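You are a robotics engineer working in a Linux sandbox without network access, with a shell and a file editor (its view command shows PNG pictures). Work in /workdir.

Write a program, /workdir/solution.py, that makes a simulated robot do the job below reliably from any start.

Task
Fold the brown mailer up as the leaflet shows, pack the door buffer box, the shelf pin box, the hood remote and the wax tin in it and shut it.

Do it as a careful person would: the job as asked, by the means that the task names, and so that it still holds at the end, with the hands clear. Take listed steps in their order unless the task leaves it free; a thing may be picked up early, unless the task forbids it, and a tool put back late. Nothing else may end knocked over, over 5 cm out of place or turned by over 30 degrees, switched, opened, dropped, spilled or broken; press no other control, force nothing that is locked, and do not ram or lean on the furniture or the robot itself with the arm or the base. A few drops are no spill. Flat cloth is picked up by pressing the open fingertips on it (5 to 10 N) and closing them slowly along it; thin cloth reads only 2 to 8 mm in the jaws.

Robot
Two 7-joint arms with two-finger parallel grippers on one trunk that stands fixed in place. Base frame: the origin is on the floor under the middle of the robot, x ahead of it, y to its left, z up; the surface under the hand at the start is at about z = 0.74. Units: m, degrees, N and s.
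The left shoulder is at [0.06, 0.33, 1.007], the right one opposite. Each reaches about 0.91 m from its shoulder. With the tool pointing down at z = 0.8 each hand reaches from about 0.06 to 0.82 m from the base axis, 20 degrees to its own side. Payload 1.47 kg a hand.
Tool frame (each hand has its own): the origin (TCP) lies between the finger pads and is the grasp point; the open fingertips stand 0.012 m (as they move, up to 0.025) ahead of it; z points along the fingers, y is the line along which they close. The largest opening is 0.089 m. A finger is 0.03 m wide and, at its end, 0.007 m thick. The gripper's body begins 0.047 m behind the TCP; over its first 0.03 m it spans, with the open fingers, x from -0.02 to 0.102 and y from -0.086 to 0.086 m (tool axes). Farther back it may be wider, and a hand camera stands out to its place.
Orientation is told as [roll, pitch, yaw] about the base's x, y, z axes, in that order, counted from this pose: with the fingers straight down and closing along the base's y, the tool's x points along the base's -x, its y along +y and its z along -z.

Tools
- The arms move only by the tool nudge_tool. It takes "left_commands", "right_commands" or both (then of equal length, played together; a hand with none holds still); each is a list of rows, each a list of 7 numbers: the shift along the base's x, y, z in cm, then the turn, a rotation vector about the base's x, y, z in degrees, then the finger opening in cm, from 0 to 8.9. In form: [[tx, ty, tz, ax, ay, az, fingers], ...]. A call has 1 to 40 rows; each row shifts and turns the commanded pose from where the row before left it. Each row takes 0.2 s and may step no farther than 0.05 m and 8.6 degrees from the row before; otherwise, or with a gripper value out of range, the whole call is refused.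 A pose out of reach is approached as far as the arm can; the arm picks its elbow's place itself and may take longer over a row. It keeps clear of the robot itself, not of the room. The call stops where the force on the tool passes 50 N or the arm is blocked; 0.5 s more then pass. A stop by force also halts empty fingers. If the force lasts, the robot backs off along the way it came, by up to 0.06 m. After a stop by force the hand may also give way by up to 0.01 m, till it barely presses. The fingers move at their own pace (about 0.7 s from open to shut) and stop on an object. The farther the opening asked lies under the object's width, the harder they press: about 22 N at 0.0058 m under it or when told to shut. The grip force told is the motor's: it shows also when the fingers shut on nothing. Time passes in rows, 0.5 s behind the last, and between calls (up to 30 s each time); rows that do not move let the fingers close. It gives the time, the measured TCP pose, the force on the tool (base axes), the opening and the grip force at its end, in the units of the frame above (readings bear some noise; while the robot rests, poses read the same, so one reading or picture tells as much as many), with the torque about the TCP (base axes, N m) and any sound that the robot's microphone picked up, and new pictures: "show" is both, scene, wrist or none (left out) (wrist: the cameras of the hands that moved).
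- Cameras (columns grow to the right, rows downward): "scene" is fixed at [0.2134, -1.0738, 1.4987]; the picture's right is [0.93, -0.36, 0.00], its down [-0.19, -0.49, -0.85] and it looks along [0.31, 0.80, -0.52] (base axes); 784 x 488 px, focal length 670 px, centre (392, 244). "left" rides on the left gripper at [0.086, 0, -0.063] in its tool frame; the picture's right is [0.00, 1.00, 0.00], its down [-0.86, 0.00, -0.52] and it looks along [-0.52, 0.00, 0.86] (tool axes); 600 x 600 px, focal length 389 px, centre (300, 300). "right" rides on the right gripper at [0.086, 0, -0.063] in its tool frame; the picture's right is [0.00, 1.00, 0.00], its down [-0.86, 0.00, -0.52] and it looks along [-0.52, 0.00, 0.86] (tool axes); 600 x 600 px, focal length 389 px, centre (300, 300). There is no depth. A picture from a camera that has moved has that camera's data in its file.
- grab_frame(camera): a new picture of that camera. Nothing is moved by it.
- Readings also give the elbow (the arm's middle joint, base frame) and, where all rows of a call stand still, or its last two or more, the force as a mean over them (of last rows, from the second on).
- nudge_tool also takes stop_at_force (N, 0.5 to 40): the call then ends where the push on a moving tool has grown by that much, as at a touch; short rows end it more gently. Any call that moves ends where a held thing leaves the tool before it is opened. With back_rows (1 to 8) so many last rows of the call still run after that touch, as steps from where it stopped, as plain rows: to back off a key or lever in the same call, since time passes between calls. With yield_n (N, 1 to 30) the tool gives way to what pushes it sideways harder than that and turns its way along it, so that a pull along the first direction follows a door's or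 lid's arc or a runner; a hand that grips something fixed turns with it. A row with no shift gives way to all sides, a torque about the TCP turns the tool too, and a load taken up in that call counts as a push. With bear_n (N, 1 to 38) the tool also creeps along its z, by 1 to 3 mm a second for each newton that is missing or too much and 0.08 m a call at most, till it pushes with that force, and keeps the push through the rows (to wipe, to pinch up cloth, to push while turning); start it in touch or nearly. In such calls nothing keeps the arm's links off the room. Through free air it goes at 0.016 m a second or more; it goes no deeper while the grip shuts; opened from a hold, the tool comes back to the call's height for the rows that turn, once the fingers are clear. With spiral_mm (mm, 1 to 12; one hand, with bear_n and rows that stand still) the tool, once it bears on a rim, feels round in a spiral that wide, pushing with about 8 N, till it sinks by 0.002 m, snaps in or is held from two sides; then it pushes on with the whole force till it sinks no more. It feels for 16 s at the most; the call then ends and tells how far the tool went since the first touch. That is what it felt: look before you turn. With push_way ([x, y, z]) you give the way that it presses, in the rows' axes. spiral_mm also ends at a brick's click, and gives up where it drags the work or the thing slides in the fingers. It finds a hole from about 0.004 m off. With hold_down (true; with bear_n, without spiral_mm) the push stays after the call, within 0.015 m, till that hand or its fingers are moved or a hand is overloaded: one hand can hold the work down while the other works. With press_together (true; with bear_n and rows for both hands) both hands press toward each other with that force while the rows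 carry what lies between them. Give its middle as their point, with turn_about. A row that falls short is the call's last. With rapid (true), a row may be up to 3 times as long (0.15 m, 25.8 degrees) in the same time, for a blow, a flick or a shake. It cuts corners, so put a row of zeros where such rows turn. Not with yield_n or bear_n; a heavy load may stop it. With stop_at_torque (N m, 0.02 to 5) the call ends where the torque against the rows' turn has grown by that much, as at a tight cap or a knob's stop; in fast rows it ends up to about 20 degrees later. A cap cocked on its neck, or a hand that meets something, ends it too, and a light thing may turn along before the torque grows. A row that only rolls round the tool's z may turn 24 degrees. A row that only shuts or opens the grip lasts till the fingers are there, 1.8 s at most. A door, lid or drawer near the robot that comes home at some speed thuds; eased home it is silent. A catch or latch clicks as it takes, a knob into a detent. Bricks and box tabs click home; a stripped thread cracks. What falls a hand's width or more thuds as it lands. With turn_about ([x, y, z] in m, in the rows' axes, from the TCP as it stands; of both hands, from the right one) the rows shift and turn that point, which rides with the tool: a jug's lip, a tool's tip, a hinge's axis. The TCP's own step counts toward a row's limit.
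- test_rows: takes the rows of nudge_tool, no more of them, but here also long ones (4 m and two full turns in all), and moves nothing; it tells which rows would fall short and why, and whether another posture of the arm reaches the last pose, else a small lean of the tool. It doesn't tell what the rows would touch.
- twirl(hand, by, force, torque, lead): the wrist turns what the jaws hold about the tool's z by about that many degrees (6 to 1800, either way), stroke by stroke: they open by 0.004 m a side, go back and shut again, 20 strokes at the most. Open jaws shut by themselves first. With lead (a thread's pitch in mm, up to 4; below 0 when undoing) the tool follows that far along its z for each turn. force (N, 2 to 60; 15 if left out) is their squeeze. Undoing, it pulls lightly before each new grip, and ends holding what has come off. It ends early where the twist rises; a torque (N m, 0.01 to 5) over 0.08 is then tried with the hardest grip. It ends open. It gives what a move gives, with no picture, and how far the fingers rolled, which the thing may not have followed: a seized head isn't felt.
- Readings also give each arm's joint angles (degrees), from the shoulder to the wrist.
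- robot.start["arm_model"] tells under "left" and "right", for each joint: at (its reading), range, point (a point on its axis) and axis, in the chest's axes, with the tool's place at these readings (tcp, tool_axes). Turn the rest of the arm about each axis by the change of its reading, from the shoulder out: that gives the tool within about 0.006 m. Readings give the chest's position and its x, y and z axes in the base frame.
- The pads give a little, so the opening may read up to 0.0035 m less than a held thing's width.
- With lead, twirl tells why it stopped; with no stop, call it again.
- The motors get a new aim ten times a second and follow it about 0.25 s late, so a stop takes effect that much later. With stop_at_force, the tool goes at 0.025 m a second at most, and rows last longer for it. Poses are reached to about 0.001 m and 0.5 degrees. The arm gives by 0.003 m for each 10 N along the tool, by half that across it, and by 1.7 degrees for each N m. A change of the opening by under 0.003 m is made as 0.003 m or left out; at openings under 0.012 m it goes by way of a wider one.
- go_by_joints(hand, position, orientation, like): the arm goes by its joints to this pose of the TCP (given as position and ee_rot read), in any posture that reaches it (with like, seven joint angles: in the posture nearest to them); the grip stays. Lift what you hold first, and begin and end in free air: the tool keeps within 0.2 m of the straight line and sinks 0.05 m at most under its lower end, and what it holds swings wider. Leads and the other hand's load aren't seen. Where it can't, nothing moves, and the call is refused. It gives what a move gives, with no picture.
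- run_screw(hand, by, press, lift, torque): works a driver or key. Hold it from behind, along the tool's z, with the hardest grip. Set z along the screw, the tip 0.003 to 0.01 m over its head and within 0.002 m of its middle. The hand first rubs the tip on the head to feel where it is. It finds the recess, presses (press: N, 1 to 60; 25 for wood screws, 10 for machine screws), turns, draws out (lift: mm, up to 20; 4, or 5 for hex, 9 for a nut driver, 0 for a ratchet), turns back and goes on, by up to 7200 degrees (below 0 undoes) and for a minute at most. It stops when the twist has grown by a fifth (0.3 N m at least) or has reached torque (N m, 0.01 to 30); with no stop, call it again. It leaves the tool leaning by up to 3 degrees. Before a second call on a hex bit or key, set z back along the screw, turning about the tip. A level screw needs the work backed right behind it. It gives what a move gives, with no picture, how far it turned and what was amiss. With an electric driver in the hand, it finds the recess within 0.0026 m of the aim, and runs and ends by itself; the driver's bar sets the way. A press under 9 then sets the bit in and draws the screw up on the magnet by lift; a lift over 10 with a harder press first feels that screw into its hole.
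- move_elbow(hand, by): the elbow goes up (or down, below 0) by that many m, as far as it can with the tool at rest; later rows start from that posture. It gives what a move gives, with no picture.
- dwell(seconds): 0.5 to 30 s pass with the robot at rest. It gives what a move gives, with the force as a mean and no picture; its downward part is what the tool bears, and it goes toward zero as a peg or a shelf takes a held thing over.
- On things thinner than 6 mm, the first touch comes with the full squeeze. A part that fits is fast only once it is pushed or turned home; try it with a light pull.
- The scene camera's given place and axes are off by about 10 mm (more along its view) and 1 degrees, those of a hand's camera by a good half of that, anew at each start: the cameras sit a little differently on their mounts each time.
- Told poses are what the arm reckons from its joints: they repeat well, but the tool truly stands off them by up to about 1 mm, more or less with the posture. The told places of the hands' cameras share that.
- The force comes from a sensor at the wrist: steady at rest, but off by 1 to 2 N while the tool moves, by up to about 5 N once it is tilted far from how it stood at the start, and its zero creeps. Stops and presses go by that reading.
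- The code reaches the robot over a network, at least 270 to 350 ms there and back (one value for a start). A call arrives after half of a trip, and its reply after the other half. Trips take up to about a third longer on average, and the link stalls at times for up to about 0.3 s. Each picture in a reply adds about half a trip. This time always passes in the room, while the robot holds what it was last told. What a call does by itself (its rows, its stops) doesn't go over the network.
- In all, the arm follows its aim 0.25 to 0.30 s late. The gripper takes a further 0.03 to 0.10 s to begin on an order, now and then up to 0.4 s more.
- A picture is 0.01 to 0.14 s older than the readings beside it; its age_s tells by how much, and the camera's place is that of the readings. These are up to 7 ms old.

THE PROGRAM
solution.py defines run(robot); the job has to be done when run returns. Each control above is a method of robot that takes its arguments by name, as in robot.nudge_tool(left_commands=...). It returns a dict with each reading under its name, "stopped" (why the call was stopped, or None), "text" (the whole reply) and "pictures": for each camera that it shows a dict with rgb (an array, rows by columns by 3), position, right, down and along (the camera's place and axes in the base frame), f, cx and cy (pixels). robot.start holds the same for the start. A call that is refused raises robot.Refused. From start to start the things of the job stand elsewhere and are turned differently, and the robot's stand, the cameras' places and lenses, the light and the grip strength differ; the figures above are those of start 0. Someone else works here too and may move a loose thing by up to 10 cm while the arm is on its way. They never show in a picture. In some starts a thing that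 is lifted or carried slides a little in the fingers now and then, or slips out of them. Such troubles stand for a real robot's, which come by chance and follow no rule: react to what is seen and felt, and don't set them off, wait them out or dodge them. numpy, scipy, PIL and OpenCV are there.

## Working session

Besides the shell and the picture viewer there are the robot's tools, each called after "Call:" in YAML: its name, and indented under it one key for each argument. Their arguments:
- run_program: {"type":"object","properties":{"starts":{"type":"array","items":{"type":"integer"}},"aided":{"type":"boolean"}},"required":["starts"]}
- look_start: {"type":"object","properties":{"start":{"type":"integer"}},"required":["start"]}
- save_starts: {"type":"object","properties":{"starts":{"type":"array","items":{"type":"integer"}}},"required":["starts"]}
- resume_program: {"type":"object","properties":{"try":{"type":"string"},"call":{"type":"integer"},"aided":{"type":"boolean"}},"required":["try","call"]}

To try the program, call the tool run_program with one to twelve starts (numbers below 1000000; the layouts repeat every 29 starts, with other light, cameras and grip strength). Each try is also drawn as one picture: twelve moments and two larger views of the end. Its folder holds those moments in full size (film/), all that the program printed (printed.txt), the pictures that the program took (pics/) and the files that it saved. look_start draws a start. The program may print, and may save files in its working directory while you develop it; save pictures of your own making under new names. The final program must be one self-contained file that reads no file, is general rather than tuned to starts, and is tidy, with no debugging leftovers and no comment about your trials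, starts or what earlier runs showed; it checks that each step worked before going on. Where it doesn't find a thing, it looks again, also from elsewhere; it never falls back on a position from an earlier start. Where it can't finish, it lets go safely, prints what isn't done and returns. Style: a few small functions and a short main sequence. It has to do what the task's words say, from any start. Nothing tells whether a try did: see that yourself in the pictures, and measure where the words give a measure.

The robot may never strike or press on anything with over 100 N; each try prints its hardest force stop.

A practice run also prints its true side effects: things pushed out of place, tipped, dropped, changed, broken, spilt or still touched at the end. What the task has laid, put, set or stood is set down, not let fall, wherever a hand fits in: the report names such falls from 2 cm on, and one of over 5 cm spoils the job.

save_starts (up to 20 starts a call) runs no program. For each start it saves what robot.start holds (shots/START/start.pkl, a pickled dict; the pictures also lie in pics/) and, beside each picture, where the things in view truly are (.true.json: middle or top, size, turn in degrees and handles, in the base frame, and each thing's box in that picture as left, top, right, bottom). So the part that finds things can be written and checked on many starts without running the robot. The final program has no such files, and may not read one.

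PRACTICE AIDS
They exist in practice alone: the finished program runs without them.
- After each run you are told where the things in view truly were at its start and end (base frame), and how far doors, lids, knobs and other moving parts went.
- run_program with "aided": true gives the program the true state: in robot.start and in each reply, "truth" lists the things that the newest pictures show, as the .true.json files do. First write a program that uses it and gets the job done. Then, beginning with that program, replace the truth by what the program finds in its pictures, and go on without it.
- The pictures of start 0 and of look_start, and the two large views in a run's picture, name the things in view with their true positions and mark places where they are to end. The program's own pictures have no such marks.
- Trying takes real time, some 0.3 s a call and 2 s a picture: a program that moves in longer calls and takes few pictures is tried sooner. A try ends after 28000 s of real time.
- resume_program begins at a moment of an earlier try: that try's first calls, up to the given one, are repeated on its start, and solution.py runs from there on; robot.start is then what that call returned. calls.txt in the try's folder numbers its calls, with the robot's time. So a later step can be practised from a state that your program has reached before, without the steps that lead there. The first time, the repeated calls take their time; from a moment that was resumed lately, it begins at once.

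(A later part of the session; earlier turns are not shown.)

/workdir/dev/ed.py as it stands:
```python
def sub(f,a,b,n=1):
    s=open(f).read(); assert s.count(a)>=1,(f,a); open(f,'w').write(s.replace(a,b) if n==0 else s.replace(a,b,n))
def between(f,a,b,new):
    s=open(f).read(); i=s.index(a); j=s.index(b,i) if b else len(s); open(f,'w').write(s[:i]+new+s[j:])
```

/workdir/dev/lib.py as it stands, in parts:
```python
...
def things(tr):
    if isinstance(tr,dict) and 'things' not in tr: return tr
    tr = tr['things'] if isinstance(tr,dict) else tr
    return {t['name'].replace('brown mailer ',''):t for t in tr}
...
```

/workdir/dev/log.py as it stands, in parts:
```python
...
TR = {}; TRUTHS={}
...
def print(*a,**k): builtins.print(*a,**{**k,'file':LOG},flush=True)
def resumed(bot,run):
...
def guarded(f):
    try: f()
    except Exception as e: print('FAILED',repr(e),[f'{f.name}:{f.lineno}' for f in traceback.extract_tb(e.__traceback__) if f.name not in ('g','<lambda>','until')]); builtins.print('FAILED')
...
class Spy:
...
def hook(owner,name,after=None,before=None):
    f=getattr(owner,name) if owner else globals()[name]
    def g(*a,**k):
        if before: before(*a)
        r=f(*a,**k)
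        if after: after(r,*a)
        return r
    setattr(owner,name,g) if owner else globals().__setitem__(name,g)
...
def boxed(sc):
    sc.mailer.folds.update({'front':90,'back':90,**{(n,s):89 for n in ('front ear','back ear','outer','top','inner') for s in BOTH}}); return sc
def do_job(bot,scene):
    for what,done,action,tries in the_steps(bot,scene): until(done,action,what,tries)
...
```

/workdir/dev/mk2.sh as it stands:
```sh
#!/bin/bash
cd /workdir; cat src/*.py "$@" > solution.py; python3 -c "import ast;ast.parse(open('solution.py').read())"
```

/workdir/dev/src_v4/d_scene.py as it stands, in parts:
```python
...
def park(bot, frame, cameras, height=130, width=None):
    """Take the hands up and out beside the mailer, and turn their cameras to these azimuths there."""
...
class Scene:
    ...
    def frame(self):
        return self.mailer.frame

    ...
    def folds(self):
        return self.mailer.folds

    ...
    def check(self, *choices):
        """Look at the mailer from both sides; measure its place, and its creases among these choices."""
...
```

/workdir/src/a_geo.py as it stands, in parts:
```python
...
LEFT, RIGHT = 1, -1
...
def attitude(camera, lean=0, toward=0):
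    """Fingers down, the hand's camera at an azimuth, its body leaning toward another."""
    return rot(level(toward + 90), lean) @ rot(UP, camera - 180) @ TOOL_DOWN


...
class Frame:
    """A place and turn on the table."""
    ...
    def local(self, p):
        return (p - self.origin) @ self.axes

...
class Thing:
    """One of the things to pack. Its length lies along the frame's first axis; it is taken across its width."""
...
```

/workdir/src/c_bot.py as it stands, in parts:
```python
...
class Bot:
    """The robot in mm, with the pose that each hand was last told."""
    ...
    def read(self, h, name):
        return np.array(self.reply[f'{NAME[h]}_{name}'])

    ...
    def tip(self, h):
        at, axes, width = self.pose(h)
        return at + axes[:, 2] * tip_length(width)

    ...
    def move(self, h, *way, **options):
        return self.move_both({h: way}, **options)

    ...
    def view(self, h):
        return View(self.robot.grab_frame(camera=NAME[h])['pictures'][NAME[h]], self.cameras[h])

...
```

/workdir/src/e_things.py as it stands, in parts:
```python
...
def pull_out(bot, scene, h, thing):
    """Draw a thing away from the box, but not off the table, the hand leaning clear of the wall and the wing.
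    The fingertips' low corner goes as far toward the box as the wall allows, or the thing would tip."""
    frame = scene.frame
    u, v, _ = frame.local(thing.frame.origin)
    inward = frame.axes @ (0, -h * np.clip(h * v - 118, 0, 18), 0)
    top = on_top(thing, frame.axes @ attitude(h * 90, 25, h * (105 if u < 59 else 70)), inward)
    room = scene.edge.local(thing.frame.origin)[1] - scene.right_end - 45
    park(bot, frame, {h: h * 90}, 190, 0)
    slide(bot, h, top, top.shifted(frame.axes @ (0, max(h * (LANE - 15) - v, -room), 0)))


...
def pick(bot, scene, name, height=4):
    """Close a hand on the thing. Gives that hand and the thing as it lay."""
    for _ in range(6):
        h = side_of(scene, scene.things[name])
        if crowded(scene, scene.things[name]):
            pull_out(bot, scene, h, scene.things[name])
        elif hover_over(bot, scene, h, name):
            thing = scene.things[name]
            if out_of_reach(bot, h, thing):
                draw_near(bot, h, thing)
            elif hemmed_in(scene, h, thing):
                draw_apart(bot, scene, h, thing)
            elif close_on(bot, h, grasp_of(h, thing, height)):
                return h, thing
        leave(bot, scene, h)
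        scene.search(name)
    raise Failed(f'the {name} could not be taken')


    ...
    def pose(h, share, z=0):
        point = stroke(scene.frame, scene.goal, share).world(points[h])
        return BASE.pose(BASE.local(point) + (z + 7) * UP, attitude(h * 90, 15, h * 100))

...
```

Call:
resume_program:
  try: "122_start782"
  call: 370
  aided: true

```text
start 782: the program ran to its end; ended at 1062 s after 99 calls; force stops 0; side effects: none; picture: runs/123_start782/film.png
truly, at the start (base frame, m): brown mailer middle [0.518, -0.038, 0.741], turned -103.0 degrees; door buffer box middle [0.471, -0.33, 0.748], turned 119.0 degrees; brown mailer inside top [0.522, -0.038, 0.743], turned -103.0 degrees; shelf pin box middle [0.569, 0.278, 0.749], turned -135.0 degrees; hood remote middle [0.811, -0.327, 0.748], turned 10.0 degrees; wax tin middle [0.449, 0.2, 0.749], turned 142.0 degrees; brown mailer right inner wall middle [0.474, -0.232, 0.741], turned to 0.0 degrees (shut 90.0, open 0.0); brown mailer right wall top middle [0.481, -0.198, 0.741], turned to 0.0 degrees (shut 90.0, open 0.0); brown mailer right front ear middle [0.404, -0.136, 0.741], turned to -0.0 degrees (shut 90.0, open 0.0); brown mailer right outer wall middle [0.489, -0.164, 0.741], turned to -0.0 degrees (shut 90.0, open 0.0); brown mailer left front ear middle [0.459, 0.101, 0.741], turned to -0.0 degrees (shut 90.0, open 0.0); brown mailer left outer wall middle [0.548, 0.089, 0.741], turned to -0.0 degrees (shut 90.0, open 0.0); brown mailer left wall top middle [0.556, 0.123, 0.741], turned to 0.0 degrees (shut 90.0, open 0.0); brown mailer left inner wall middle [0.563, 0.156, 0.741], turned to 0.0 degrees (shut 90.0, open 0.0); brown mailer right back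 ear middle [0.578, -0.176, 0.741], turned to 0.0 degrees (shut 90.0, open 0.0); brown mailer front wall middle [0.431, -0.017, 0.741], turned to 0.0 degrees (shut 90.0, open 0.0)
truly, at the end (base frame, m): brown mailer middle [0.489, -0.04, 0.741], turned -92.0 degrees; door buffer box middle [0.488, -0.298, 0.748], turned -3.0 degrees; brown mailer inside top [0.493, -0.041, 0.743], turned -92.0 degrees; shelf pin box middle [0.592, 0.278, 0.749], turned -136.0 degrees; hood remote middle [0.49, 0.02, 0.751], turned -92.0 degrees; wax tin middle [0.449, 0.334, 0.749], turned 142.0 degrees; brown mailer right lid wing middle [0.544, -0.153, 0.863], turned to 1.2 degrees (shut 90.0, open 0.0); brown mailer left lid wing middle [0.552, 0.068, 0.863], turned to 0.0 degrees (shut 90.0, open 0.0); brown mailer tuck flap middle [0.548, -0.042, 0.947], turned to -0.0 degrees (shut 90.0, open 0.0); brown mailer left wall top middle [0.493, 0.055, 0.804], turned to 93.5 degrees (shut 90.0, open 0.0); brown mailer right wall top middle [0.486, -0.136, 0.804], turned to 92.9 degrees (shut 90.0, open 0.0); brown mailer lid middle [0.548, -0.042, 0.862], turned to 1.2 degrees (shut 90.0, open 0.0); brown mailer left outer wall middle [0.493, 0.058, 0.773], turned to 89.6 degrees (shut 90.0, open 0.0); brown mailer right outer wall middle [0.486, -0.139, 0.773], turned to 89.6 degrees (shut 90.0, open 0.0); brown mailer left inner wall middle [0.492, 0.051, 0.773], turned to 85.9 degrees (shut 90.0, open 0.0); brown mailer left back ear middle [0.526, 0.053, 0.772], turned to 89.5 degrees (shut 90.0, open 0.0)
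truly, parts that move: brown mailer right inner wall turns from 90 (shut) to 0 (open) degrees: 0 at the start, 0 to 109.5 on the way, 86.4 at the end; brown mailer right wall top turns from 90 (shut) to 0 (open) degrees: 0 at the start, -0.1 to 98.1 on the way, 92.9 at the end; brown mailer right front ear turns from 90 (shut) to 0 (open) degrees: -0 at the start, -2.1 to 132.8 on the way, 89.5 at the end; brown mailer right outer wall turns from 90 (shut) to 0 (open) degrees: -0 at the start, -0.1 to 90.4 on the way, 89.6 at the end; brown mailer left front ear turns from 90 (shut) to 0 (open) degrees: -0 at the start, -2.1 to 138.2 on the way, 89.5 at the end; brown mailer left outer wall turns from 90 (shut) to 0 (open) degrees: -0 at the start, -0 to 90.4 on the way, 89.6 at the end; brown mailer left wall top turns from 90 (shut) to 0 (open) degrees: 0 at the start, -0.1 to 99.2 on the way, 93.5 at the end; brown mailer left inner wall turns from 90 (shut) to 0 (open) degrees: 0 at the start, 0 to 107.7 on the way, 85.9 at the end
start 6 [  -9.5 -182.5    8. ] -2.0 0 tip [  23.7 -256.2  327.7]
bear 14 [  -9.5 -182.5    8. ] -2.0 0 tip [  -9.3 -182.3   23.4]
step 18 [  -8.4 -185.4    8. ] -2.0 0 tip [  -9.  -185.6   23.7]
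step 22 [  -8.2 -190.4    8. ] -2.0 0 tip [  -8.7 -191.1   23.7]
step 26 [  -8.1 -194.4    8. ] -2.0 0 tip [  -8.6 -195.5   23.5]
step 30 [  -8.  -198.4    8. ] -2.0 0 tip [  -8.6 -200.5   23.4]
up 35 [  -7.9 -199.4    8. ] -2.0 0 tip [  -9.2 -201.1   83.1]
pulled 51 [  -5.1 -249.3    8. ] -2.0 0 tip [  23.3 -255.   328.2]
staged 67 [   2.9 -166.     8. ] -3.0 0 tip [  23.6 -257.7  327.6]
pulled 83 [   7.1 -227.9    8. ] -3.0 0 tip [  23.4 -257.3  327.4]
pulled 99 [   8.2 -257.9    8. ] -3.0 0 tip [  23.4 -257.3  328.7]
```

```bash
cd /workdir; python3 - <<'E'
exec(open('dev/ed.py').read())
sub('src/e_things.py',"The fingertips' low corner goes as far toward the box as the wall allows, or the thing would tip.","The fingertips creep over its top, so they start toward the box, as far as the wall allows.")
sub('src/e_things.py','np.clip(h * v - 118, 0, 18)','np.clip(h * v - 118, 0, 22)')
sub('src/e_things.py','''    for _ in range(6):
        h = side_of''','''    for _ in range(8):
        h = side_of''')
E
cat > dev/x.py <<'E'
def run(robot):
    bot=Bot(Spy(robot)); sc=boxed(resumed(bot,'122_start782')); name='door buffer box'; h=RIGHT; F=sc.frame
    def say(t):
        bot.view(h); bot.view(-h); bot.robot.grab_frame(camera='scene')
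        x=TR[name]; c=np.array(x['centre'])*1000; builtins.print(t,bot.robot.n,F.local(c),x['yaw'],x['tilt'])
        sc.things[name]=Thing(name,Frame(c[0],c[1],x['yaw']))
    def f():
        say('start')
        # stage: push the thing against the wall with a fingertip from outside
        th=sc.things[name]; u,v,_=F.local(th.frame.origin); park(bot,F,{h:h*90},190,0); ax=attitude(h*90,25,h*90)
        bot.move(h,F.pose((u,v-55,60),ax),F.pose((u,v-45,10),ax)); bot.move(h,F.pose((u,-99-44-15,10),ax),step=6); bot.move(h,F.pose((u,-200,100),ax)); sc.check(); say('staged')
        hook(None,'pull_out',lambda r,*a:say('pulled'))
        sc.folds.update({'lid':1})
        do_job(bot,sc); builtins.print('DONE')
    guarded(f)
E
dev/mk2.sh dev/log.py dev/x.py
```

```text
(no output)
```

Call:
resume_program:
  try: "122_start782"
  call: 370
  aided: true

```text
start 782: the program ran to its end; ended at 1505 s after 225 calls; force stops 0; side effects: none; picture: runs/124_start782/film.png
truly, at the start (base frame, m): brown mailer middle [0.518, -0.038, 0.741], turned -103.0 degrees; door buffer box middle [0.471, -0.33, 0.748], turned 119.0 degrees; brown mailer inside top [0.522, -0.038, 0.743], turned -103.0 degrees; shelf pin box middle [0.569, 0.278, 0.749], turned -135.0 degrees; hood remote middle [0.811, -0.327, 0.748], turned 10.0 degrees; wax tin middle [0.449, 0.2, 0.749], turned 142.0 degrees; brown mailer right inner wall middle [0.474, -0.232, 0.741], turned to 0.0 degrees (shut 90.0, open 0.0); brown mailer right wall top middle [0.481, -0.198, 0.741], turned to 0.0 degrees (shut 90.0, open 0.0); brown mailer right front ear middle [0.404, -0.136, 0.741], turned to -0.0 degrees (shut 90.0, open 0.0); brown mailer right outer wall middle [0.489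, -0.164, 0.741], turned to -0.0 degrees (shut 90.0, open 0.0); brown mailer left front ear middle [0.459, 0.101, 0.741], turned to -0.0 degrees (shut 90.0, open 0.0); brown mailer left outer wall middle [0.548, 0.089, 0.741], turned to -0.0 degrees (shut 90.0, open 0.0); brown mailer left wall top middle [0.556, 0.123, 0.741], turned to 0.0 degrees (shut 90.0, open 0.0); brown mailer left inner wall middle [0.563, 0.156, 0.741], turned to 0.0 degrees (shut 90.0, open 0.0); brown mailer right back ear middle [0.578, -0.176, 0.741], turned to 0.0 degrees (shut 90.0, open 0.0); brown mailer front wall middle [0.431, -0.017, 0.741], turned to 0.0 degrees (shut 90.0, open 0.0)
truly, at the end (base frame, m): brown mailer right wall top middle [0.491, -0.133, 0.804], turned to 92.9 degrees (shut 90.0, open 0.0); brown mailer left wall top middle [0.488, 0.057, 0.804], turned to 93.5 degrees (shut 90.0, open 0.0); brown mailer right outer wall middle [0.491, -0.137, 0.773], turned to 89.6 degrees (shut 90.0, open 0.0); brown mailer right lid wing middle [0.491, -0.126, 0.779], turned to 89.0 degrees (shut 90.0, open 0.0); brown mailer left outer wall middle [0.488, 0.06, 0.773], turned to 89.6 degrees (shut 90.0, open 0.0); brown mailer left lid wing middle [0.489, 0.049, 0.779], turned to 89.0 degrees (shut 90.0, open 0.0); brown mailer right inner wall middle [0.491, -0.13, 0.773], turned to 86.4 degrees (shut 90.0, open 0.0); brown mailer left inner wall middle [0.488, 0.053, 0.773], turned to 85.9 degrees (shut 90.0, open 0.0); brown mailer lid middle [0.49, -0.038, 0.802], turned to 91.2 degrees (shut 90.0, open 0.0); brown mailer back wall middle [0.548, -0.037, 0.773], turned to 91.1 degrees (shut 90.0, open 0.0); brown mailer front wall middle [0.43, -0.039, 0.773],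 turned to 89.3 degrees (shut 90.0, open 0.0); brown mailer tuck flap middle [0.433, -0.039, 0.772], turned to 88.4 degrees (shut 90.0, open 0.0)
truly, parts that move: brown mailer right inner wall turns from 90 (shut) to 0 (open) degrees: 0 at the start, 0 to 86.4 on the way, 86.4 at the end; brown mailer right wall top turns from 90 (shut) to 0 (open) degrees: 0 at the start, 0 to 92.9 on the way, 92.9 at the end; brown mailer right front ear turns from 90 (shut) to 0 (open) degrees: -0 at the start, -0 to 89.6 on the way, 89.5 at the end; brown mailer right outer wall turns from 90 (shut) to 0 (open) degrees: -0 at the start, -0 to 90 on the way, 89.6 at the end; brown mailer left front ear turns from 90 (shut) to 0 (open) degrees: -0 at the start, -0 to 89.5 on the way, 89.5 at the end; brown mailer left outer wall turns from 90 (shut) to 0 (open) degrees: -0 at the start, -0 to 89.8 on the way, 89.6 at the end; brown mailer left wall top turns from 90 (shut) to 0 (open) degrees: 0 at the start, 0 to 93.5 on the way, 93.5 at the end; brown mailer left inner wall turns from 90 (shut) to 0 (open) degrees: 0 at the start, 0 to 85.9 on the way, 85.9 at the end
start 6 [  -9.5 -182.5    8. ] -2.0 0
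staged 16 [  -9.7 -121.4    8. ] -2.0 0
pulled 28 [  -7.9 -143.4    8. ] -2.0 0
pulled 47 [  -5.  -224.3    8. ] -1.0 0
pulled 66 [  -3.9 -255.3    8. ] -2.0 0
DONE
```

```bash
cd /workdir; cat src/*.py > solution.py; cp solution.py dev/final_v6.py; diff dev/final_v5.py solution.py; awk 'length>120' solution.py | wc -l; python3 -m pyflakes solution.py 2>&1 | head; python3 -c "import ast;ast.parse(open('solution.py').read())"
```

```text
621a622,624
>     def reaches(self, h, pose):
>         return 'fall short' not in self.robot.test_rows(**{NAME[h] + '_commands': [row(self.aim[h], pose)]})['text']
> 
882c885
<     away, lean = azimuth_of(at - shoulder(h)), ramp(reach_of(h, at), [FAR, 700, 820, 860], [0, 10, 26, 34])
---
>     away, lean = azimuth_of(at - shoulder(h)), ramp(reach_of(h, at), [FAR, 700, 820, 880], [0, 10, 26, 46])
960c963,964
<     """Draw a thing away from the box, but not off the table, the hand leaning clear of the wall and the wing."""
---
>     """Draw a thing away from the box, but not off the table, the hand leaning clear of the wall and the wing.
>     The fingertips creep over its top, so they start toward the box, as far as the wall allows."""
963c967,968
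<     top = on_top(thing, frame.axes @ attitude(h * 90, 25, h * (105 if u < 59 else 70)))
---
>     inward = frame.axes @ (0, -h * np.clip(h * v - 118, 0, 22), 0)
>     top = on_top(thing, frame.axes @ attitude(h * 90, 25, h * (105 if u < 59 else 70)), inward)
974a980,992
> def out_of_reach(bot, h, thing):
>     at = thing.frame.origin
>     return reach_of(h, at) > 785 and not bot.reaches(h, grasp_of(h, thing).shifted(5 * outward(h, at)))
> 
> 
> def draw_near(bot, h, thing):
>     """Slide a thing that lies too far off to be gripped toward the shoulder, the hand leaning straight back."""
>     reach, away = reach_of(h, thing.frame.origin), outward(h, thing.frame.origin)
>     lean = ramp(reach, [780, 840, 875], [28, 40, 55])
>     top = on_top(thing, leaning(azimuth_of(away), -lean * away), 12 * sin(lean) * UP + min(12, 885 - reach) * away)
>     slide(bot, h, top, top.shifted((765 - reach) * away))
> 
> 
987c1005
<     for _ in range(6):
---
>     for _ in range(8):
993c1011,1013
<             if hemmed_in(scene, h, thing):
---
>             if out_of_reach(bot, h, thing):
>                 draw_near(bot, h, thing)
>             elif hemmed_in(scene, h, thing):
0
python3.13: No module named pyflakes
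```

Call:
run_program:
  starts: [803,804,805,806,807,808,809,810,811,812,813,830]

```text
start 803: the program ran to its end; ended at 1229 s after 475 calls; force stops 0; side effects: none; picture: runs/125_start803/film.png
truly, at the start (base frame, m): brown mailer middle [0.572, 0.03, 0.741], turned -57.0 degrees; door buffer box middle [0.594, -0.308, 0.748], turned 4.0 degrees; brown mailer inside top [0.575, 0.032, 0.743], turned -57.0 degrees; shelf pin box middle [0.724, 0.306, 0.749], turned -48.0 degrees; hood remote middle [0.764, -0.203, 0.748], turned -152.0 degrees; wax tin middle [0.575, 0.267, 0.749], turned 145.0 degrees; brown mailer left inner wall middle [0.464, 0.198, 0.741], turned to 0.0 degrees (shut 90.0, open 0.0); brown mailer left wall top middle [0.483, 0.169, 0.741], turned to 0.0 degrees (shut 90.0, open 0.0); brown mailer left outer wall middle [0.502, 0.139, 0.741], turned to -0.0 degrees (shut 90.0, open 0.0); brown mailer left back ear middle [0.581, 0.18, 0.741], turned to 0.0 degrees (shut 90.0, open 0.0); brown mailer left front ear middle [0.431, 0.084, 0.741], turned to -0.0 degrees (shut 90.0, open 0.0); brown mailer left lid wing middle [0.664, 0.22, 0.741], turned to 0.0 degrees (shut 90.0, open 0.0); brown mailer back wall middle [0.648, 0.079, 0.741], turned to -0.0 degrees (shut 90.0, open 0.0); brown mailer front wall middle [0.496, -0.019, 0.741], turned to 0.0 degrees (shut 90.0, open 0.0); brown mailer lid middle [0.723, 0.127, 0.741], turned to -0.0 degrees (shut 90.0, open 0.0); brown mailer right front ear middle [0.562, -0.12, 0.741], turned to -0.0 degrees (shut 90.0, open 0.0)
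truly, at the end (base frame, m): brown mailer right wall top middle [0.491, -0.066, 0.804], turned to 93.1 degrees (shut 90.0, open 0.0); brown mailer left wall top middle [0.487, 0.124, 0.804], turned to 92.9 degrees (shut 90.0, open 0.0); brown mailer right outer wall middle [0.492, -0.069, 0.773], turned to 89.6 degrees (shut 90.0, open 0.0); brown mailer right lid wing middle [0.492, -0.058, 0.779], turned to 89.0 degrees (shut 90.0, open 0.0); brown mailer left outer wall middle [0.487, 0.128, 0.773], turned to 89.6 degrees (shut 90.0, open 0.0); brown mailer left lid wing middle [0.488, 0.117, 0.779], turned to 89.0 degrees (shut 90.0, open 0.0); brown mailer right inner wall middle [0.491, -0.062, 0.773], turned to 86.2 degrees (shut 90.0, open 0.0); brown mailer left inner wall middle [0.487, 0.121, 0.773], turned to 86.5 degrees (shut 90.0, open 0.0); brown mailer lid middle [0.49, 0.029, 0.802], turned to 91.1 degrees (shut 90.0, open 0.0); brown mailer back wall middle [0.548, 0.03, 0.773], turned to 91.2 degrees (shut 90.0, open 0.0); brown mailer front wall middle [0.43, 0.028, 0.773], turned to 89.2 degrees (shut 90.0, open 0.0); brown mailer tuck flap middle [0.433, 0.028, 0.772], turned to 88.4 degrees (shut 90.0, open 0.0)
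truly, parts that move: brown mailer left inner wall turns from 90 (shut) to 0 (open) degrees: 0 at the start, 0 to 108.1 on the way, 86.5 at the end; brown mailer left wall top turns from 90 (shut) to 0 (open) degrees: 0 at the start, -0.1 to 99 on the way, 92.9 at the end; brown mailer left outer wall turns from 90 (shut) to 0 (open) degrees: -0 at the start, -0.2 to 90.4 on the way, 89.6 at the end; brown mailer left back ear turns from 90 (shut) to 0 (open) degrees: 0 at the start, -2.5 to 134.6 on the way, 89.5 at the end; brown mailer left front ear turns from 90 (shut) to 0 (open) degrees: -0 at the start, -1.7 to 135.5 on the way, 89.5 at the end; brown mailer left lid wing turns from 90 (shut) to 0 (open) degrees: 0 at the start, -0.1 to 165.6 on the way, 89 at the end; brown mailer back wall turns from 90 (shut) to 0 (open) degrees: -0 at the start, -0 to 91.2 on the way, 91.2 at the end; brown mailer front wall turns from 90 (shut) to 0 (open) degrees: 0 at the start, 0 to 135.6 on the way, 89.2 at the end
The mailer is folded, packed and shut.

start 804: the program ran to its end; ended at 1276 s after 494 calls; force stops 0; side effects: none; picture: runs/125_start804/film.png
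truly, at the start (base frame, m): brown mailer middle [0.571, -0.006, 0.741], turned -109.0 degrees; door buffer box middle [0.501, -0.342, 0.748], turned -89.0 degrees; brown mailer inside top [0.575, -0.007, 0.743], turned -109.0 degrees; shelf pin box middle [0.791, 0.192, 0.749], turned -134.0 degrees; hood remote middle [0.632, -0.295, 0.748], turned -77.0 degrees; wax tin middle [0.674, 0.306, 0.749], turned -53.0 degrees; brown mailer left inner wall middle [0.637, 0.182, 0.741], turned to 0.0 degrees (shut 90.0, open 0.0); brown mailer left wall top middle [0.625, 0.15, 0.741], turned to 0.0 degrees (shut 90.0, open 0.0); brown mailer left outer wall middle [0.614, 0.117, 0.741], turned to -0.0 degrees (shut 90.0, open 0.0); brown mailer left front ear middle [0.527, 0.138, 0.741], turned to -0.0 degrees (shut 90.0, open 0.0); brown mailer left back ear middle [0.695, 0.079, 0.741], turned to 0.0 degrees (shut 90.0, open 0.0); brown mailer front wall middle [0.486, 0.024, 0.741], turned to 0.0 degrees (shut 90.0, open 0.0); brown mailer right inner wall middle [0.505, -0.193, 0.741], turned to 0.0 degrees (shut 90.0, open 0.0); brown mailer right wall top middle [0.516, -0.161, 0.741], turned to 0.0 degrees (shut 90.0, open 0.0); brown mailer right front ear middle [0.447, -0.09, 0.741], turned to -0.0 degrees (shut 90.0, open 0.0); brown mailer left lid wing middle [0.777, 0.039, 0.741], turned to 0.0 degrees (shut 90.0, open 0.0)
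truly, at the end (base frame, m): brown mailer left wall top middle [0.493, 0.087, 0.804], turned to 93.5 degrees (shut 90.0, open 0.0); brown mailer right wall top middle [0.489, -0.103, 0.804], turned to 93.0 degrees (shut 90.0, open 0.0); brown mailer left outer wall middle [0.493, 0.091, 0.773], turned to 89.6 degrees (shut 90.0, open 0.0); brown mailer left lid wing middle [0.493, 0.08, 0.779], turned to 89.0 degrees (shut 90.0, open 0.0); brown mailer right outer wall middle [0.489, -0.106, 0.773], turned to 89.6 degrees (shut 90.0, open 0.0); brown mailer right lid wing middle [0.49, -0.095, 0.779], turned to 89.0 degrees (shut 90.0, open 0.0); brown mailer left inner wall middle [0.493, 0.084, 0.773], turned to 85.8 degrees (shut 90.0, open 0.0); brown mailer right inner wall middle [0.489, -0.099, 0.773], turned to 86.4 degrees (shut 90.0, open 0.0); brown mailer lid middle [0.491, -0.008, 0.802], turned to 91.1 degrees (shut 90.0, open 0.0); brown mailer back wall middle [0.549, -0.009, 0.773], turned to 90.9 degrees (shut 90.0, open 0.0); brown mailer tuck flap middle [0.435, -0.007, 0.772], turned to 88.5 degrees (shut 90.0, open 0.0); brown mailer front wall middle [0.432, -0.007, 0.773], turned to 89.4 degrees (shut 90.0, open 0.0)
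truly, parts that move: brown mailer left inner wall turns from 90 (shut) to 0 (open) degrees: 0 at the start, 0 to 107.6 on the way, 85.8 at the end; brown mailer left wall top turns from 90 (shut) to 0 (open) degrees: 0 at the start, -0.6 to 99 on the way, 93.5 at the end; brown mailer left outer wall turns from 90 (shut) to 0 (open) degrees: -0 at the start, -0 to 90.4 on the way, 89.6 at the end; brown mailer left front ear turns from 90 (shut) to 0 (open) degrees: -0 at the start, -2.4 to 138.1 on the way, 89.5 at the end; brown mailer left back ear turns from 90 (shut) to 0 (open) degrees: 0 at the start, -2.3 to 136.5 on the way, 89.5 at the end; brown mailer front wall turns from 90 (shut) to 0 (open) degrees: 0 at the start, 0 to 136 on the way, 89.4 at the end; brown mailer right inner wall turns from 90 (shut) to 0 (open) degrees: 0 at the start, 0 to 109.4 on the way, 86.4 at the end; brown mailer right wall top turns from 90 (shut) to 0 (open) degrees: 0 at the start, -0.8 to 98.9 on the way, 93 at the end
The mailer is folded, packed and shut.

start 805: the program ran to its end; ended at 1247 s after 464 calls; force stops 0; side effects: none; picture: runs/125_start805/film.png
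truly, at the start (base frame, m): brown mailer middle [0.552, 0.024, 0.741], turned -120.0 degrees; door buffer box middle [0.594, -0.321, 0.748], turned -137.0 degrees; brown mailer inside top [0.556, 0.022, 0.743], turned -120.0 degrees; shelf pin box middle [0.571, 0.294, 0.749], turned 60.0 degrees; hood remote middle [0.703, -0.27, 0.748], turned 128.0 degrees; wax tin middle [0.712, 0.267, 0.749], turned -151.0 degrees; brown mailer left front ear middle [0.536, 0.174, 0.741], turned to -0.0 degrees (shut 90.0, open 0.0); brown mailer front wall middle [0.474, 0.07, 0.741], turned to 0.0 degrees (shut 90.0, open 0.0); brown mailer left outer wall middle [0.617, 0.137, 0.741], turned to -0.0 degrees (shut 90.0, open 0.0); brown mailer left wall top middle [0.635, 0.167, 0.741], turned to 0.0 degrees (shut 90.0, open 0.0); brown mailer right front ear middle [0.414, -0.036, 0.741], turned to -0.0 degrees (shut 90.0, open 0.0); brown mailer left inner wall middle [0.652, 0.197, 0.741], turned to 0.0 degrees (shut 90.0, open 0.0); brown mailer right outer wall middle [0.487, -0.088, 0.741], turned to -0.0 degrees (shut 90.0, open 0.0); brown mailer left back ear middle [0.69, 0.085, 0.741], turned to 0.0 degrees (shut 90.0, open 0.0); brown mailer back wall middle [0.631, -0.021, 0.741], turned to -0.0 degrees (shut 90.0, open 0.0); brown mailer right wall top middle [0.47, -0.118, 0.741], turned to 0.0 degrees (shut 90.0, open 0.0)
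truly, at the end (base frame, m): brown mailer left wall top middle [0.495, 0.12, 0.804], turned to 92.3 degrees (shut 90.0, open 0.0); brown mailer right wall top middle [0.489, -0.07, 0.804], turned to 92.4 degrees (shut 90.0, open 0.0); brown mailer left outer wall middle [0.495, 0.123, 0.773], turned to 89.6 degrees (shut 90.0, open 0.0); brown mailer left lid wing middle [0.496, 0.112, 0.779], turned to 89.0 degrees (shut 90.0, open 0.0); brown mailer right outer wall middle [0.488, -0.074, 0.773], turned to 89.6 degrees (shut 90.0, open 0.0); brown mailer right lid wing middle [0.49, -0.062, 0.779], turned to 89.0 degrees (shut 90.0, open 0.0); brown mailer left inner wall middle [0.495, 0.116, 0.773], turned to 87.1 degrees (shut 90.0, open 0.0); brown mailer right inner wall middle [0.489, -0.066, 0.773], turned to 86.9 degrees (shut 90.0, open 0.0); brown mailer lid middle [0.492, 0.025, 0.802], turned to 91.3 degrees (shut 90.0, open 0.0); brown mailer back wall middle [0.55, 0.023, 0.773], turned to 91.0 degrees (shut 90.0, open 0.0); brown mailer front wall middle [0.432, 0.027, 0.773], turned to 89.3 degrees (shut 90.0, open 0.0); brown mailer tuck flap middle [0.436, 0.027, 0.772], turned to 88.3 degrees (shut 90.0, open 0.0)
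truly, parts that move: brown mailer left front ear turns from 90 (shut) to 0 (open) degrees: -0 at the start, -1.8 to 137.1 on the way, 89.5 at the end; brown mailer front wall turns from 90 (shut) to 0 (open) degrees: 0 at the start, 0 to 135.6 on the way, 89.3 at the end; brown mailer left outer wall turns from 90 (shut) to 0 (open) degrees: -0 at the start, -0.1 to 90.4 on the way, 89.6 at the end; brown mailer left wall top turns from 90 (shut) to 0 (open) degrees: 0 at the start, -0.1 to 98.2 on the way, 92.3 at the end; brown mailer right front ear turns from 90 (shut) to 0 (open) degrees: -0 at the start, -1.8 to 135 on the way, 89.5 at the end; brown mailer left inner wall turns from 90 (shut) to 0 (open) degrees: 0 at the start, 0 to 108.1 on the way, 87.1 at the end; brown mailer right outer wall turns from 90 (shut) to 0 (open) degrees: -0 at the start, -0.1 to 90.4 on the way, 89.6 at the end; brown mailer left back ear turns from 90 (shut) to 0 (open) degrees: 0 at the start, -2.3 to 133.9 on the way, 89.5 at the end
The mailer is folded, packed and shut.

start 806: the program ran to its end; ended at 1275 s after 501 calls; force stops 0; side effects: none; picture: runs/125_start806/film.png
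truly, at the start (base frame, m): brown mailer middle [0.543, 0.103, 0.741], turned -79.0 degrees; door buffer box middle [0.524, -0.201, 0.748], turned -140.0 degrees; brown mailer inside top [0.547, 0.104, 0.743], turned -79.0 degrees; shelf pin box middle [0.624, 0.334, 0.749], turned 20.0 degrees; hood remote middle [0.763, -0.087, 0.748], turned -176.0 degrees; wax tin middle [0.784, 0.283, 0.749], turned -162.0 degrees; brown mailer right front ear middle [0.477, -0.033, 0.741], turned to -0.0 degrees (shut 90.0, open 0.0); brown mailer right inner wall middle [0.579, -0.093, 0.741], turned to 0.0 degrees (shut 90.0, open 0.0); brown mailer right wall top middle [0.573, -0.059, 0.741], turned to 0.0 degrees (shut 90.0, open 0.0); brown mailer right outer wall middle [0.567, -0.025, 0.741], turned to -0.0 degrees (shut 90.0, open 0.0); brown mailer front wall middle [0.454, 0.086, 0.741], turned to 0.0 degrees (shut 90.0, open 0.0); brown mailer left front ear middle [0.433, 0.206, 0.741], turned to -0.0 degrees (shut 90.0, open 0.0); brown mailer left inner wall middle [0.506, 0.299, 0.741], turned to 0.0 degrees (shut 90.0, open 0.0); brown mailer right back ear middle [0.653, 0.0, 0.741], turned to 0.0 degrees (shut 90.0, open 0.0); brown mailer left wall top middle [0.513, 0.265, 0.741], turned to 0.0 degrees (shut 90.0, open 0.0); brown mailer left outer wall middle [0.519, 0.231, 0.741], turned to -0.0 degrees (shut 90.0, open 0.0)
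truly, at the end (base frame, m): brown mailer right wall top middle [0.487, -0.049, 0.804], turned to 93.4 degrees (shut 90.0, open 0.0); brown mailer left wall top middle [0.487, 0.141, 0.804], turned to 92.1 degrees (shut 90.0, open 0.0); brown mailer right outer wall middle [0.487, -0.053, 0.773], turned to 89.6 degrees (shut 90.0, open 0.0); brown mailer right lid wing middle [0.488, -0.041, 0.779], turned to 89.0 degrees (shut 90.0, open 0.0); brown mailer left outer wall middle [0.487, 0.144, 0.773], turned to 89.6 degrees (shut 90.0, open 0.0); brown mailer left lid wing middle [0.488, 0.133, 0.779], turned to 89.0 degrees (shut 90.0, open 0.0); brown mailer right inner wall middle [0.487, -0.045, 0.773], turned to 85.9 degrees (shut 90.0, open 0.0); brown mailer left inner wall middle [0.487, 0.137, 0.773], turned to 87.2 degrees (shut 90.0, open 0.0); brown mailer lid middle [0.488, 0.046, 0.802], turned to 91.2 degrees (shut 90.0, open 0.0); brown mailer back wall middle [0.546, 0.046, 0.773], turned to 91.1 degrees (shut 90.0, open 0.0); brown mailer front wall middle [0.428, 0.046, 0.773], turned to 89.3 degrees (shut 90.0, open 0.0); brown mailer tuck flap middle [0.431, 0.046, 0.772], turned to 88.4 degrees (shut 90.0, open 0.0)
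truly, parts that move: brown mailer right front ear turns from 90 (shut) to 0 (open) degrees: -0 at the start, -3.1 to 136.6 on the way, 89.5 at the end; brown mailer right inner wall turns from 90 (shut) to 0 (open) degrees: 0 at the start, 0 to 108.7 on the way, 85.9 at the end; brown mailer right wall top turns from 90 (shut) to 0 (open) degrees: 0 at the start, -0.8 to 98.3 on the way, 93.4 at the end; brown mailer right outer wall turns from 90 (shut) to 0 (open) degrees: -0 at the start, -0.1 to 90.6 on the way, 89.6 at the end; brown mailer front wall turns from 90 (shut) to 0 (open) degrees: 0 at the start, 0 to 136.5 on the way, 89.3 at the end; brown mailer left front ear turns from 90 (shut) to 0 (open) degrees: -0 at the start, -3.1 to 137.4 on the way, 89.5 at the end; brown mailer left inner wall turns from 90 (shut) to 0 (open) degrees: 0 at the start, 0 to 108.2 on the way, 87.2 at the end; brown mailer right back ear turns from 90 (shut) to 0 (open) degrees: 0 at the start, -1.1 to 134.3 on the way, 89.5 at the end
The mailer is folded, packed and shut.

start 807: the program ran to its end; ended at 1377 s after 533 calls; force stops 0; side effects: none; picture: runs/125_start807/film.png
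truly, at the start (base frame, m): brown mailer middle [0.568, -0.081, 0.741], turned -83.0 degrees; door buffer box middle [0.777, -0.347, 0.748], turned 133.0 degrees; brown mailer inside top [0.572, -0.081, 0.743], turned -83.0 degrees; shelf pin box middle [0.437, 0.276, 0.749], turned -94.0 degrees; hood remote middle [0.681, -0.356, 0.748], turned -42.0 degrees; wax tin middle [0.772, 0.178, 0.749], turned -81.0 degrees; brown mailer left front ear middle [0.465, 0.029, 0.741], turned to -0.0 degrees (shut 90.0, open 0.0); brown mailer left inner wall middle [0.544, 0.117, 0.741], turned to 0.0 degrees (shut 90.0, open 0.0); brown mailer left wall top middle [0.548, 0.083, 0.741], turned to 0.0 degrees (shut 90.0, open 0.0); brown mailer left outer wall middle [0.553, 0.048, 0.741], turned to -0.0 degrees (shut 90.0, open 0.0); brown mailer right front ear middle [0.494, -0.212, 0.741], turned to -0.0 degrees (shut 90.0, open 0.0); brown mailer front wall middle [0.478, -0.092, 0.741], turned to 0.0 degrees (shut 90.0, open 0.0); brown mailer left back ear middle [0.642, 0.05, 0.741], turned to 0.0 degrees (shut 90.0, open 0.0); brown mailer right outer wall middle [0.583, -0.21, 0.741], turned to -0.0 degrees (shut 90.0, open 0.0); brown mailer right wall top middle [0.587, -0.245, 0.741], turned to 0.0 degrees (shut 90.0, open 0.0); brown mailer right inner wall middle [0.591, -0.279, 0.741], turned to 0.0 degrees (shut 90.0, open 0.0)
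truly, at the end (base frame, m): brown mailer right wall top middle [0.497, -0.163, 0.804], turned to 93.6 degrees (shut 90.0, open 0.0); brown mailer left wall top middle [0.501, 0.028, 0.804], turned to 90.7 degrees (shut 90.0, open 0.0); brown mailer right outer wall middle [0.497, -0.166, 0.773], turned to 89.6 degrees (shut 90.0, open 0.0); brown mailer right lid wing middle [0.498, -0.155, 0.779], turned to 89.0 degrees (shut 90.0, open 0.0); brown mailer left outer wall middle [0.501, 0.031, 0.773], turned to 89.6 degrees (shut 90.0, open 0.0); brown mailer left lid wing middle [0.502, 0.02, 0.779], turned to 89.1 degrees (shut 90.0, open 0.0); brown mailer right inner wall middle [0.497, -0.159, 0.773], turned to 85.8 degrees (shut 90.0, open 0.0); brown mailer left inner wall middle [0.501, 0.024, 0.773], turned to 88.7 degrees (shut 90.0, open 0.0); brown mailer lid middle [0.5, -0.067, 0.802], turned to 91.3 degrees (shut 90.0, open 0.0); brown mailer back wall middle [0.558, -0.069, 0.773], turned to 91.0 degrees (shut 90.0, open 0.0); brown mailer front wall middle [0.44, -0.066, 0.773], turned to 89.3 degrees (shut 90.0, open 0.0); brown mailer tuck flap middle [0.443, -0.066, 0.772], turned to 88.3 degrees (shut 90.0, open 0.0)
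truly, parts that move: brown mailer left front ear turns from 90 (shut) to 0 (open) degrees: -0 at the start, -3 to 133.3 on the way, 89.5 at the end; brown mailer left inner wall turns from 90 (shut) to 0 (open) degrees: 0 at the start, 0 to 108.3 on the way, 88.7 at the end; brown mailer left wall top turns from 90 (shut) to 0 (open) degrees: 0 at the start, -0.7 to 98.2 on the way, 90.7 at the end; brown mailer left outer wall turns from 90 (shut) to 0 (open) degrees: -0 at the start, -0.1 to 90.4 on the way, 89.6 at the end; brown mailer right front ear turns from 90 (shut) to 0 (open) degrees: -0 at the start, -3 to 135 on the way, 89.5 at the end; brown mailer front wall turns from 90 (shut) to 0 (open) degrees: 0 at the start, 0 to 136.4 on the way, 89.3 at the end; brown mailer left back ear turns from 90 (shut) to 0 (open) degrees: 0 at the start, -1.4 to 135.5 on the way, 89.5 at the end; brown mailer right outer wall turns from 90 (shut) to 0 (open) degrees: -0 at the start, -0.1 to 90.5 on the way, 89.6 at the end
The mailer is folded, packed and shut.

start 808: the program ran to its end; ended at 1301 s after 513 calls; force stops 0; side effects: none; picture: runs/125_start808/film.png
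truly, at the start (base frame, m): brown mailer middle [0.648, 0.06, 0.741], turned 92.0 degrees; door buffer box middle [0.532, -0.242, 0.748], turned -153.0 degrees; brown mailer inside top [0.644, 0.06, 0.743], turned 92.0 degrees; shelf pin box middle [0.495, 0.293, 0.749], turned 57.0 degrees; hood remote middle [0.737, -0.273, 0.748], turned -176.0 degrees; wax tin middle [0.809, 0.214, 0.749], turned 173.0 degrees; brown mailer left lid wing middle [0.471, -0.056, 0.741], turned to 0.0 degrees (shut 90.0, open 0.0); brown mailer left back ear middle [0.562, -0.064, 0.741], turned to 0.0 degrees (shut 90.0, open 0.0); brown mailer right lid wing middle [0.465, 0.165, 0.741], turned to 0.0 degrees (shut 90.0, open 0.0); brown mailer left inner wall middle [0.654, -0.139, 0.741], turned to 0.0 degrees (shut 90.0, open 0.0); brown mailer left wall top middle [0.653, -0.105, 0.741], turned to 0.0 degrees (shut 90.0, open 0.0); brown mailer left outer wall middle [0.652, -0.07, 0.741], turned to -0.0 degrees (shut 90.0, open 0.0); brown mailer right back ear middle [0.555, 0.178, 0.741], turned to 0.0 degrees (shut 90.0, open 0.0); brown mailer tuck flap middle [0.383, 0.052, 0.741], turned to -0.0 degrees (shut 90.0, open 0.0); brown mailer lid middle [0.468, 0.054, 0.741], turned to -0.0 degrees (shut 90.0, open 0.0); brown mailer back wall middle [0.557, 0.057, 0.741], turned to -0.0 degrees (shut 90.0, open 0.0)
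truly, at the end (base frame, m): brown mailer right wall top middle [0.487, -0.044, 0.804], turned to 93.3 degrees (shut 90.0, open 0.0); brown mailer left wall top middle [0.492, 0.146, 0.805], turned to 89.1 degrees (shut 90.0, open 0.0); brown mailer right outer wall middle [0.487, -0.048, 0.773], turned to 89.6 degrees (shut 90.0, open 0.0); brown mailer right lid wing middle [0.488, -0.036, 0.779], turned to 89.0 degrees (shut 90.0, open 0.0); brown mailer left outer wall middle [0.492, 0.149, 0.773], turned to 89.6 degrees (shut 90.0, open 0.0); brown mailer left lid wing middle [0.493, 0.138, 0.779], turned to 89.1 degrees (shut 90.0, open 0.0); brown mailer right inner wall middle [0.487, -0.04, 0.773], turned to 86.0 degrees (shut 90.0, open 0.0); brown mailer left inner wall middle [0.492, 0.142, 0.774], turned to 90.2 degrees (shut 90.0, open 0.0); brown mailer lid middle [0.49, 0.051, 0.802], turned to 91.3 degrees (shut 90.0, open 0.0); brown mailer back wall middle [0.548, 0.049, 0.773], turned to 91.0 degrees (shut 90.0, open 0.0); brown mailer front wall middle [0.43, 0.053, 0.773], turned to 89.3 degrees (shut 90.0, open 0.0); brown mailer tuck flap middle [0.433, 0.053, 0.772], turned to 88.3 degrees (shut 90.0, open 0.0)
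truly, parts that move: brown mailer left lid wing turns from 90 (shut) to 0 (open) degrees: 0 at the start, -0.1 to 161.2 on the way, 89.1 at the end; brown mailer left back ear turns from 90 (shut) to 0 (open) degrees: 0 at the start, -1.9 to 133.6 on the way, 89.5 at the end; brown mailer right lid wing turns from 90 (shut) to 0 (open) degrees: 0 at the start, -1.4 to 168.4 on the way, 89 at the end; brown mailer left inner wall turns from 90 (shut) to 0 (open) degrees: 0 at the start, 0 to 107.9 on the way, 90.2 at the end; brown mailer left wall top turns from 90 (shut) to 0 (open) degrees: 0 at the start, -0.6 to 98.2 on the way, 89.1 at the end; brown mailer left outer wall turns from 90 (shut) to 0 (open) degrees: -0 at the start, -0 to 90.4 on the way, 89.6 at the end; brown mailer right back ear turns from 90 (shut) to 0 (open) degrees: 0 at the start, -1.1 to 133.8 on the way, 89.5 at the end; brown mailer tuck flap turns from 90 (shut) to 0 (open) degrees: -0 at the start, -0 to 113.5 on the way, 88.3 at the end
The mailer is folded, packed and shut.

start 809: the program ran to its end; ended at 1210 s after 463 calls; force stops 0; side effects: none; picture: runs/125_start809/film.png
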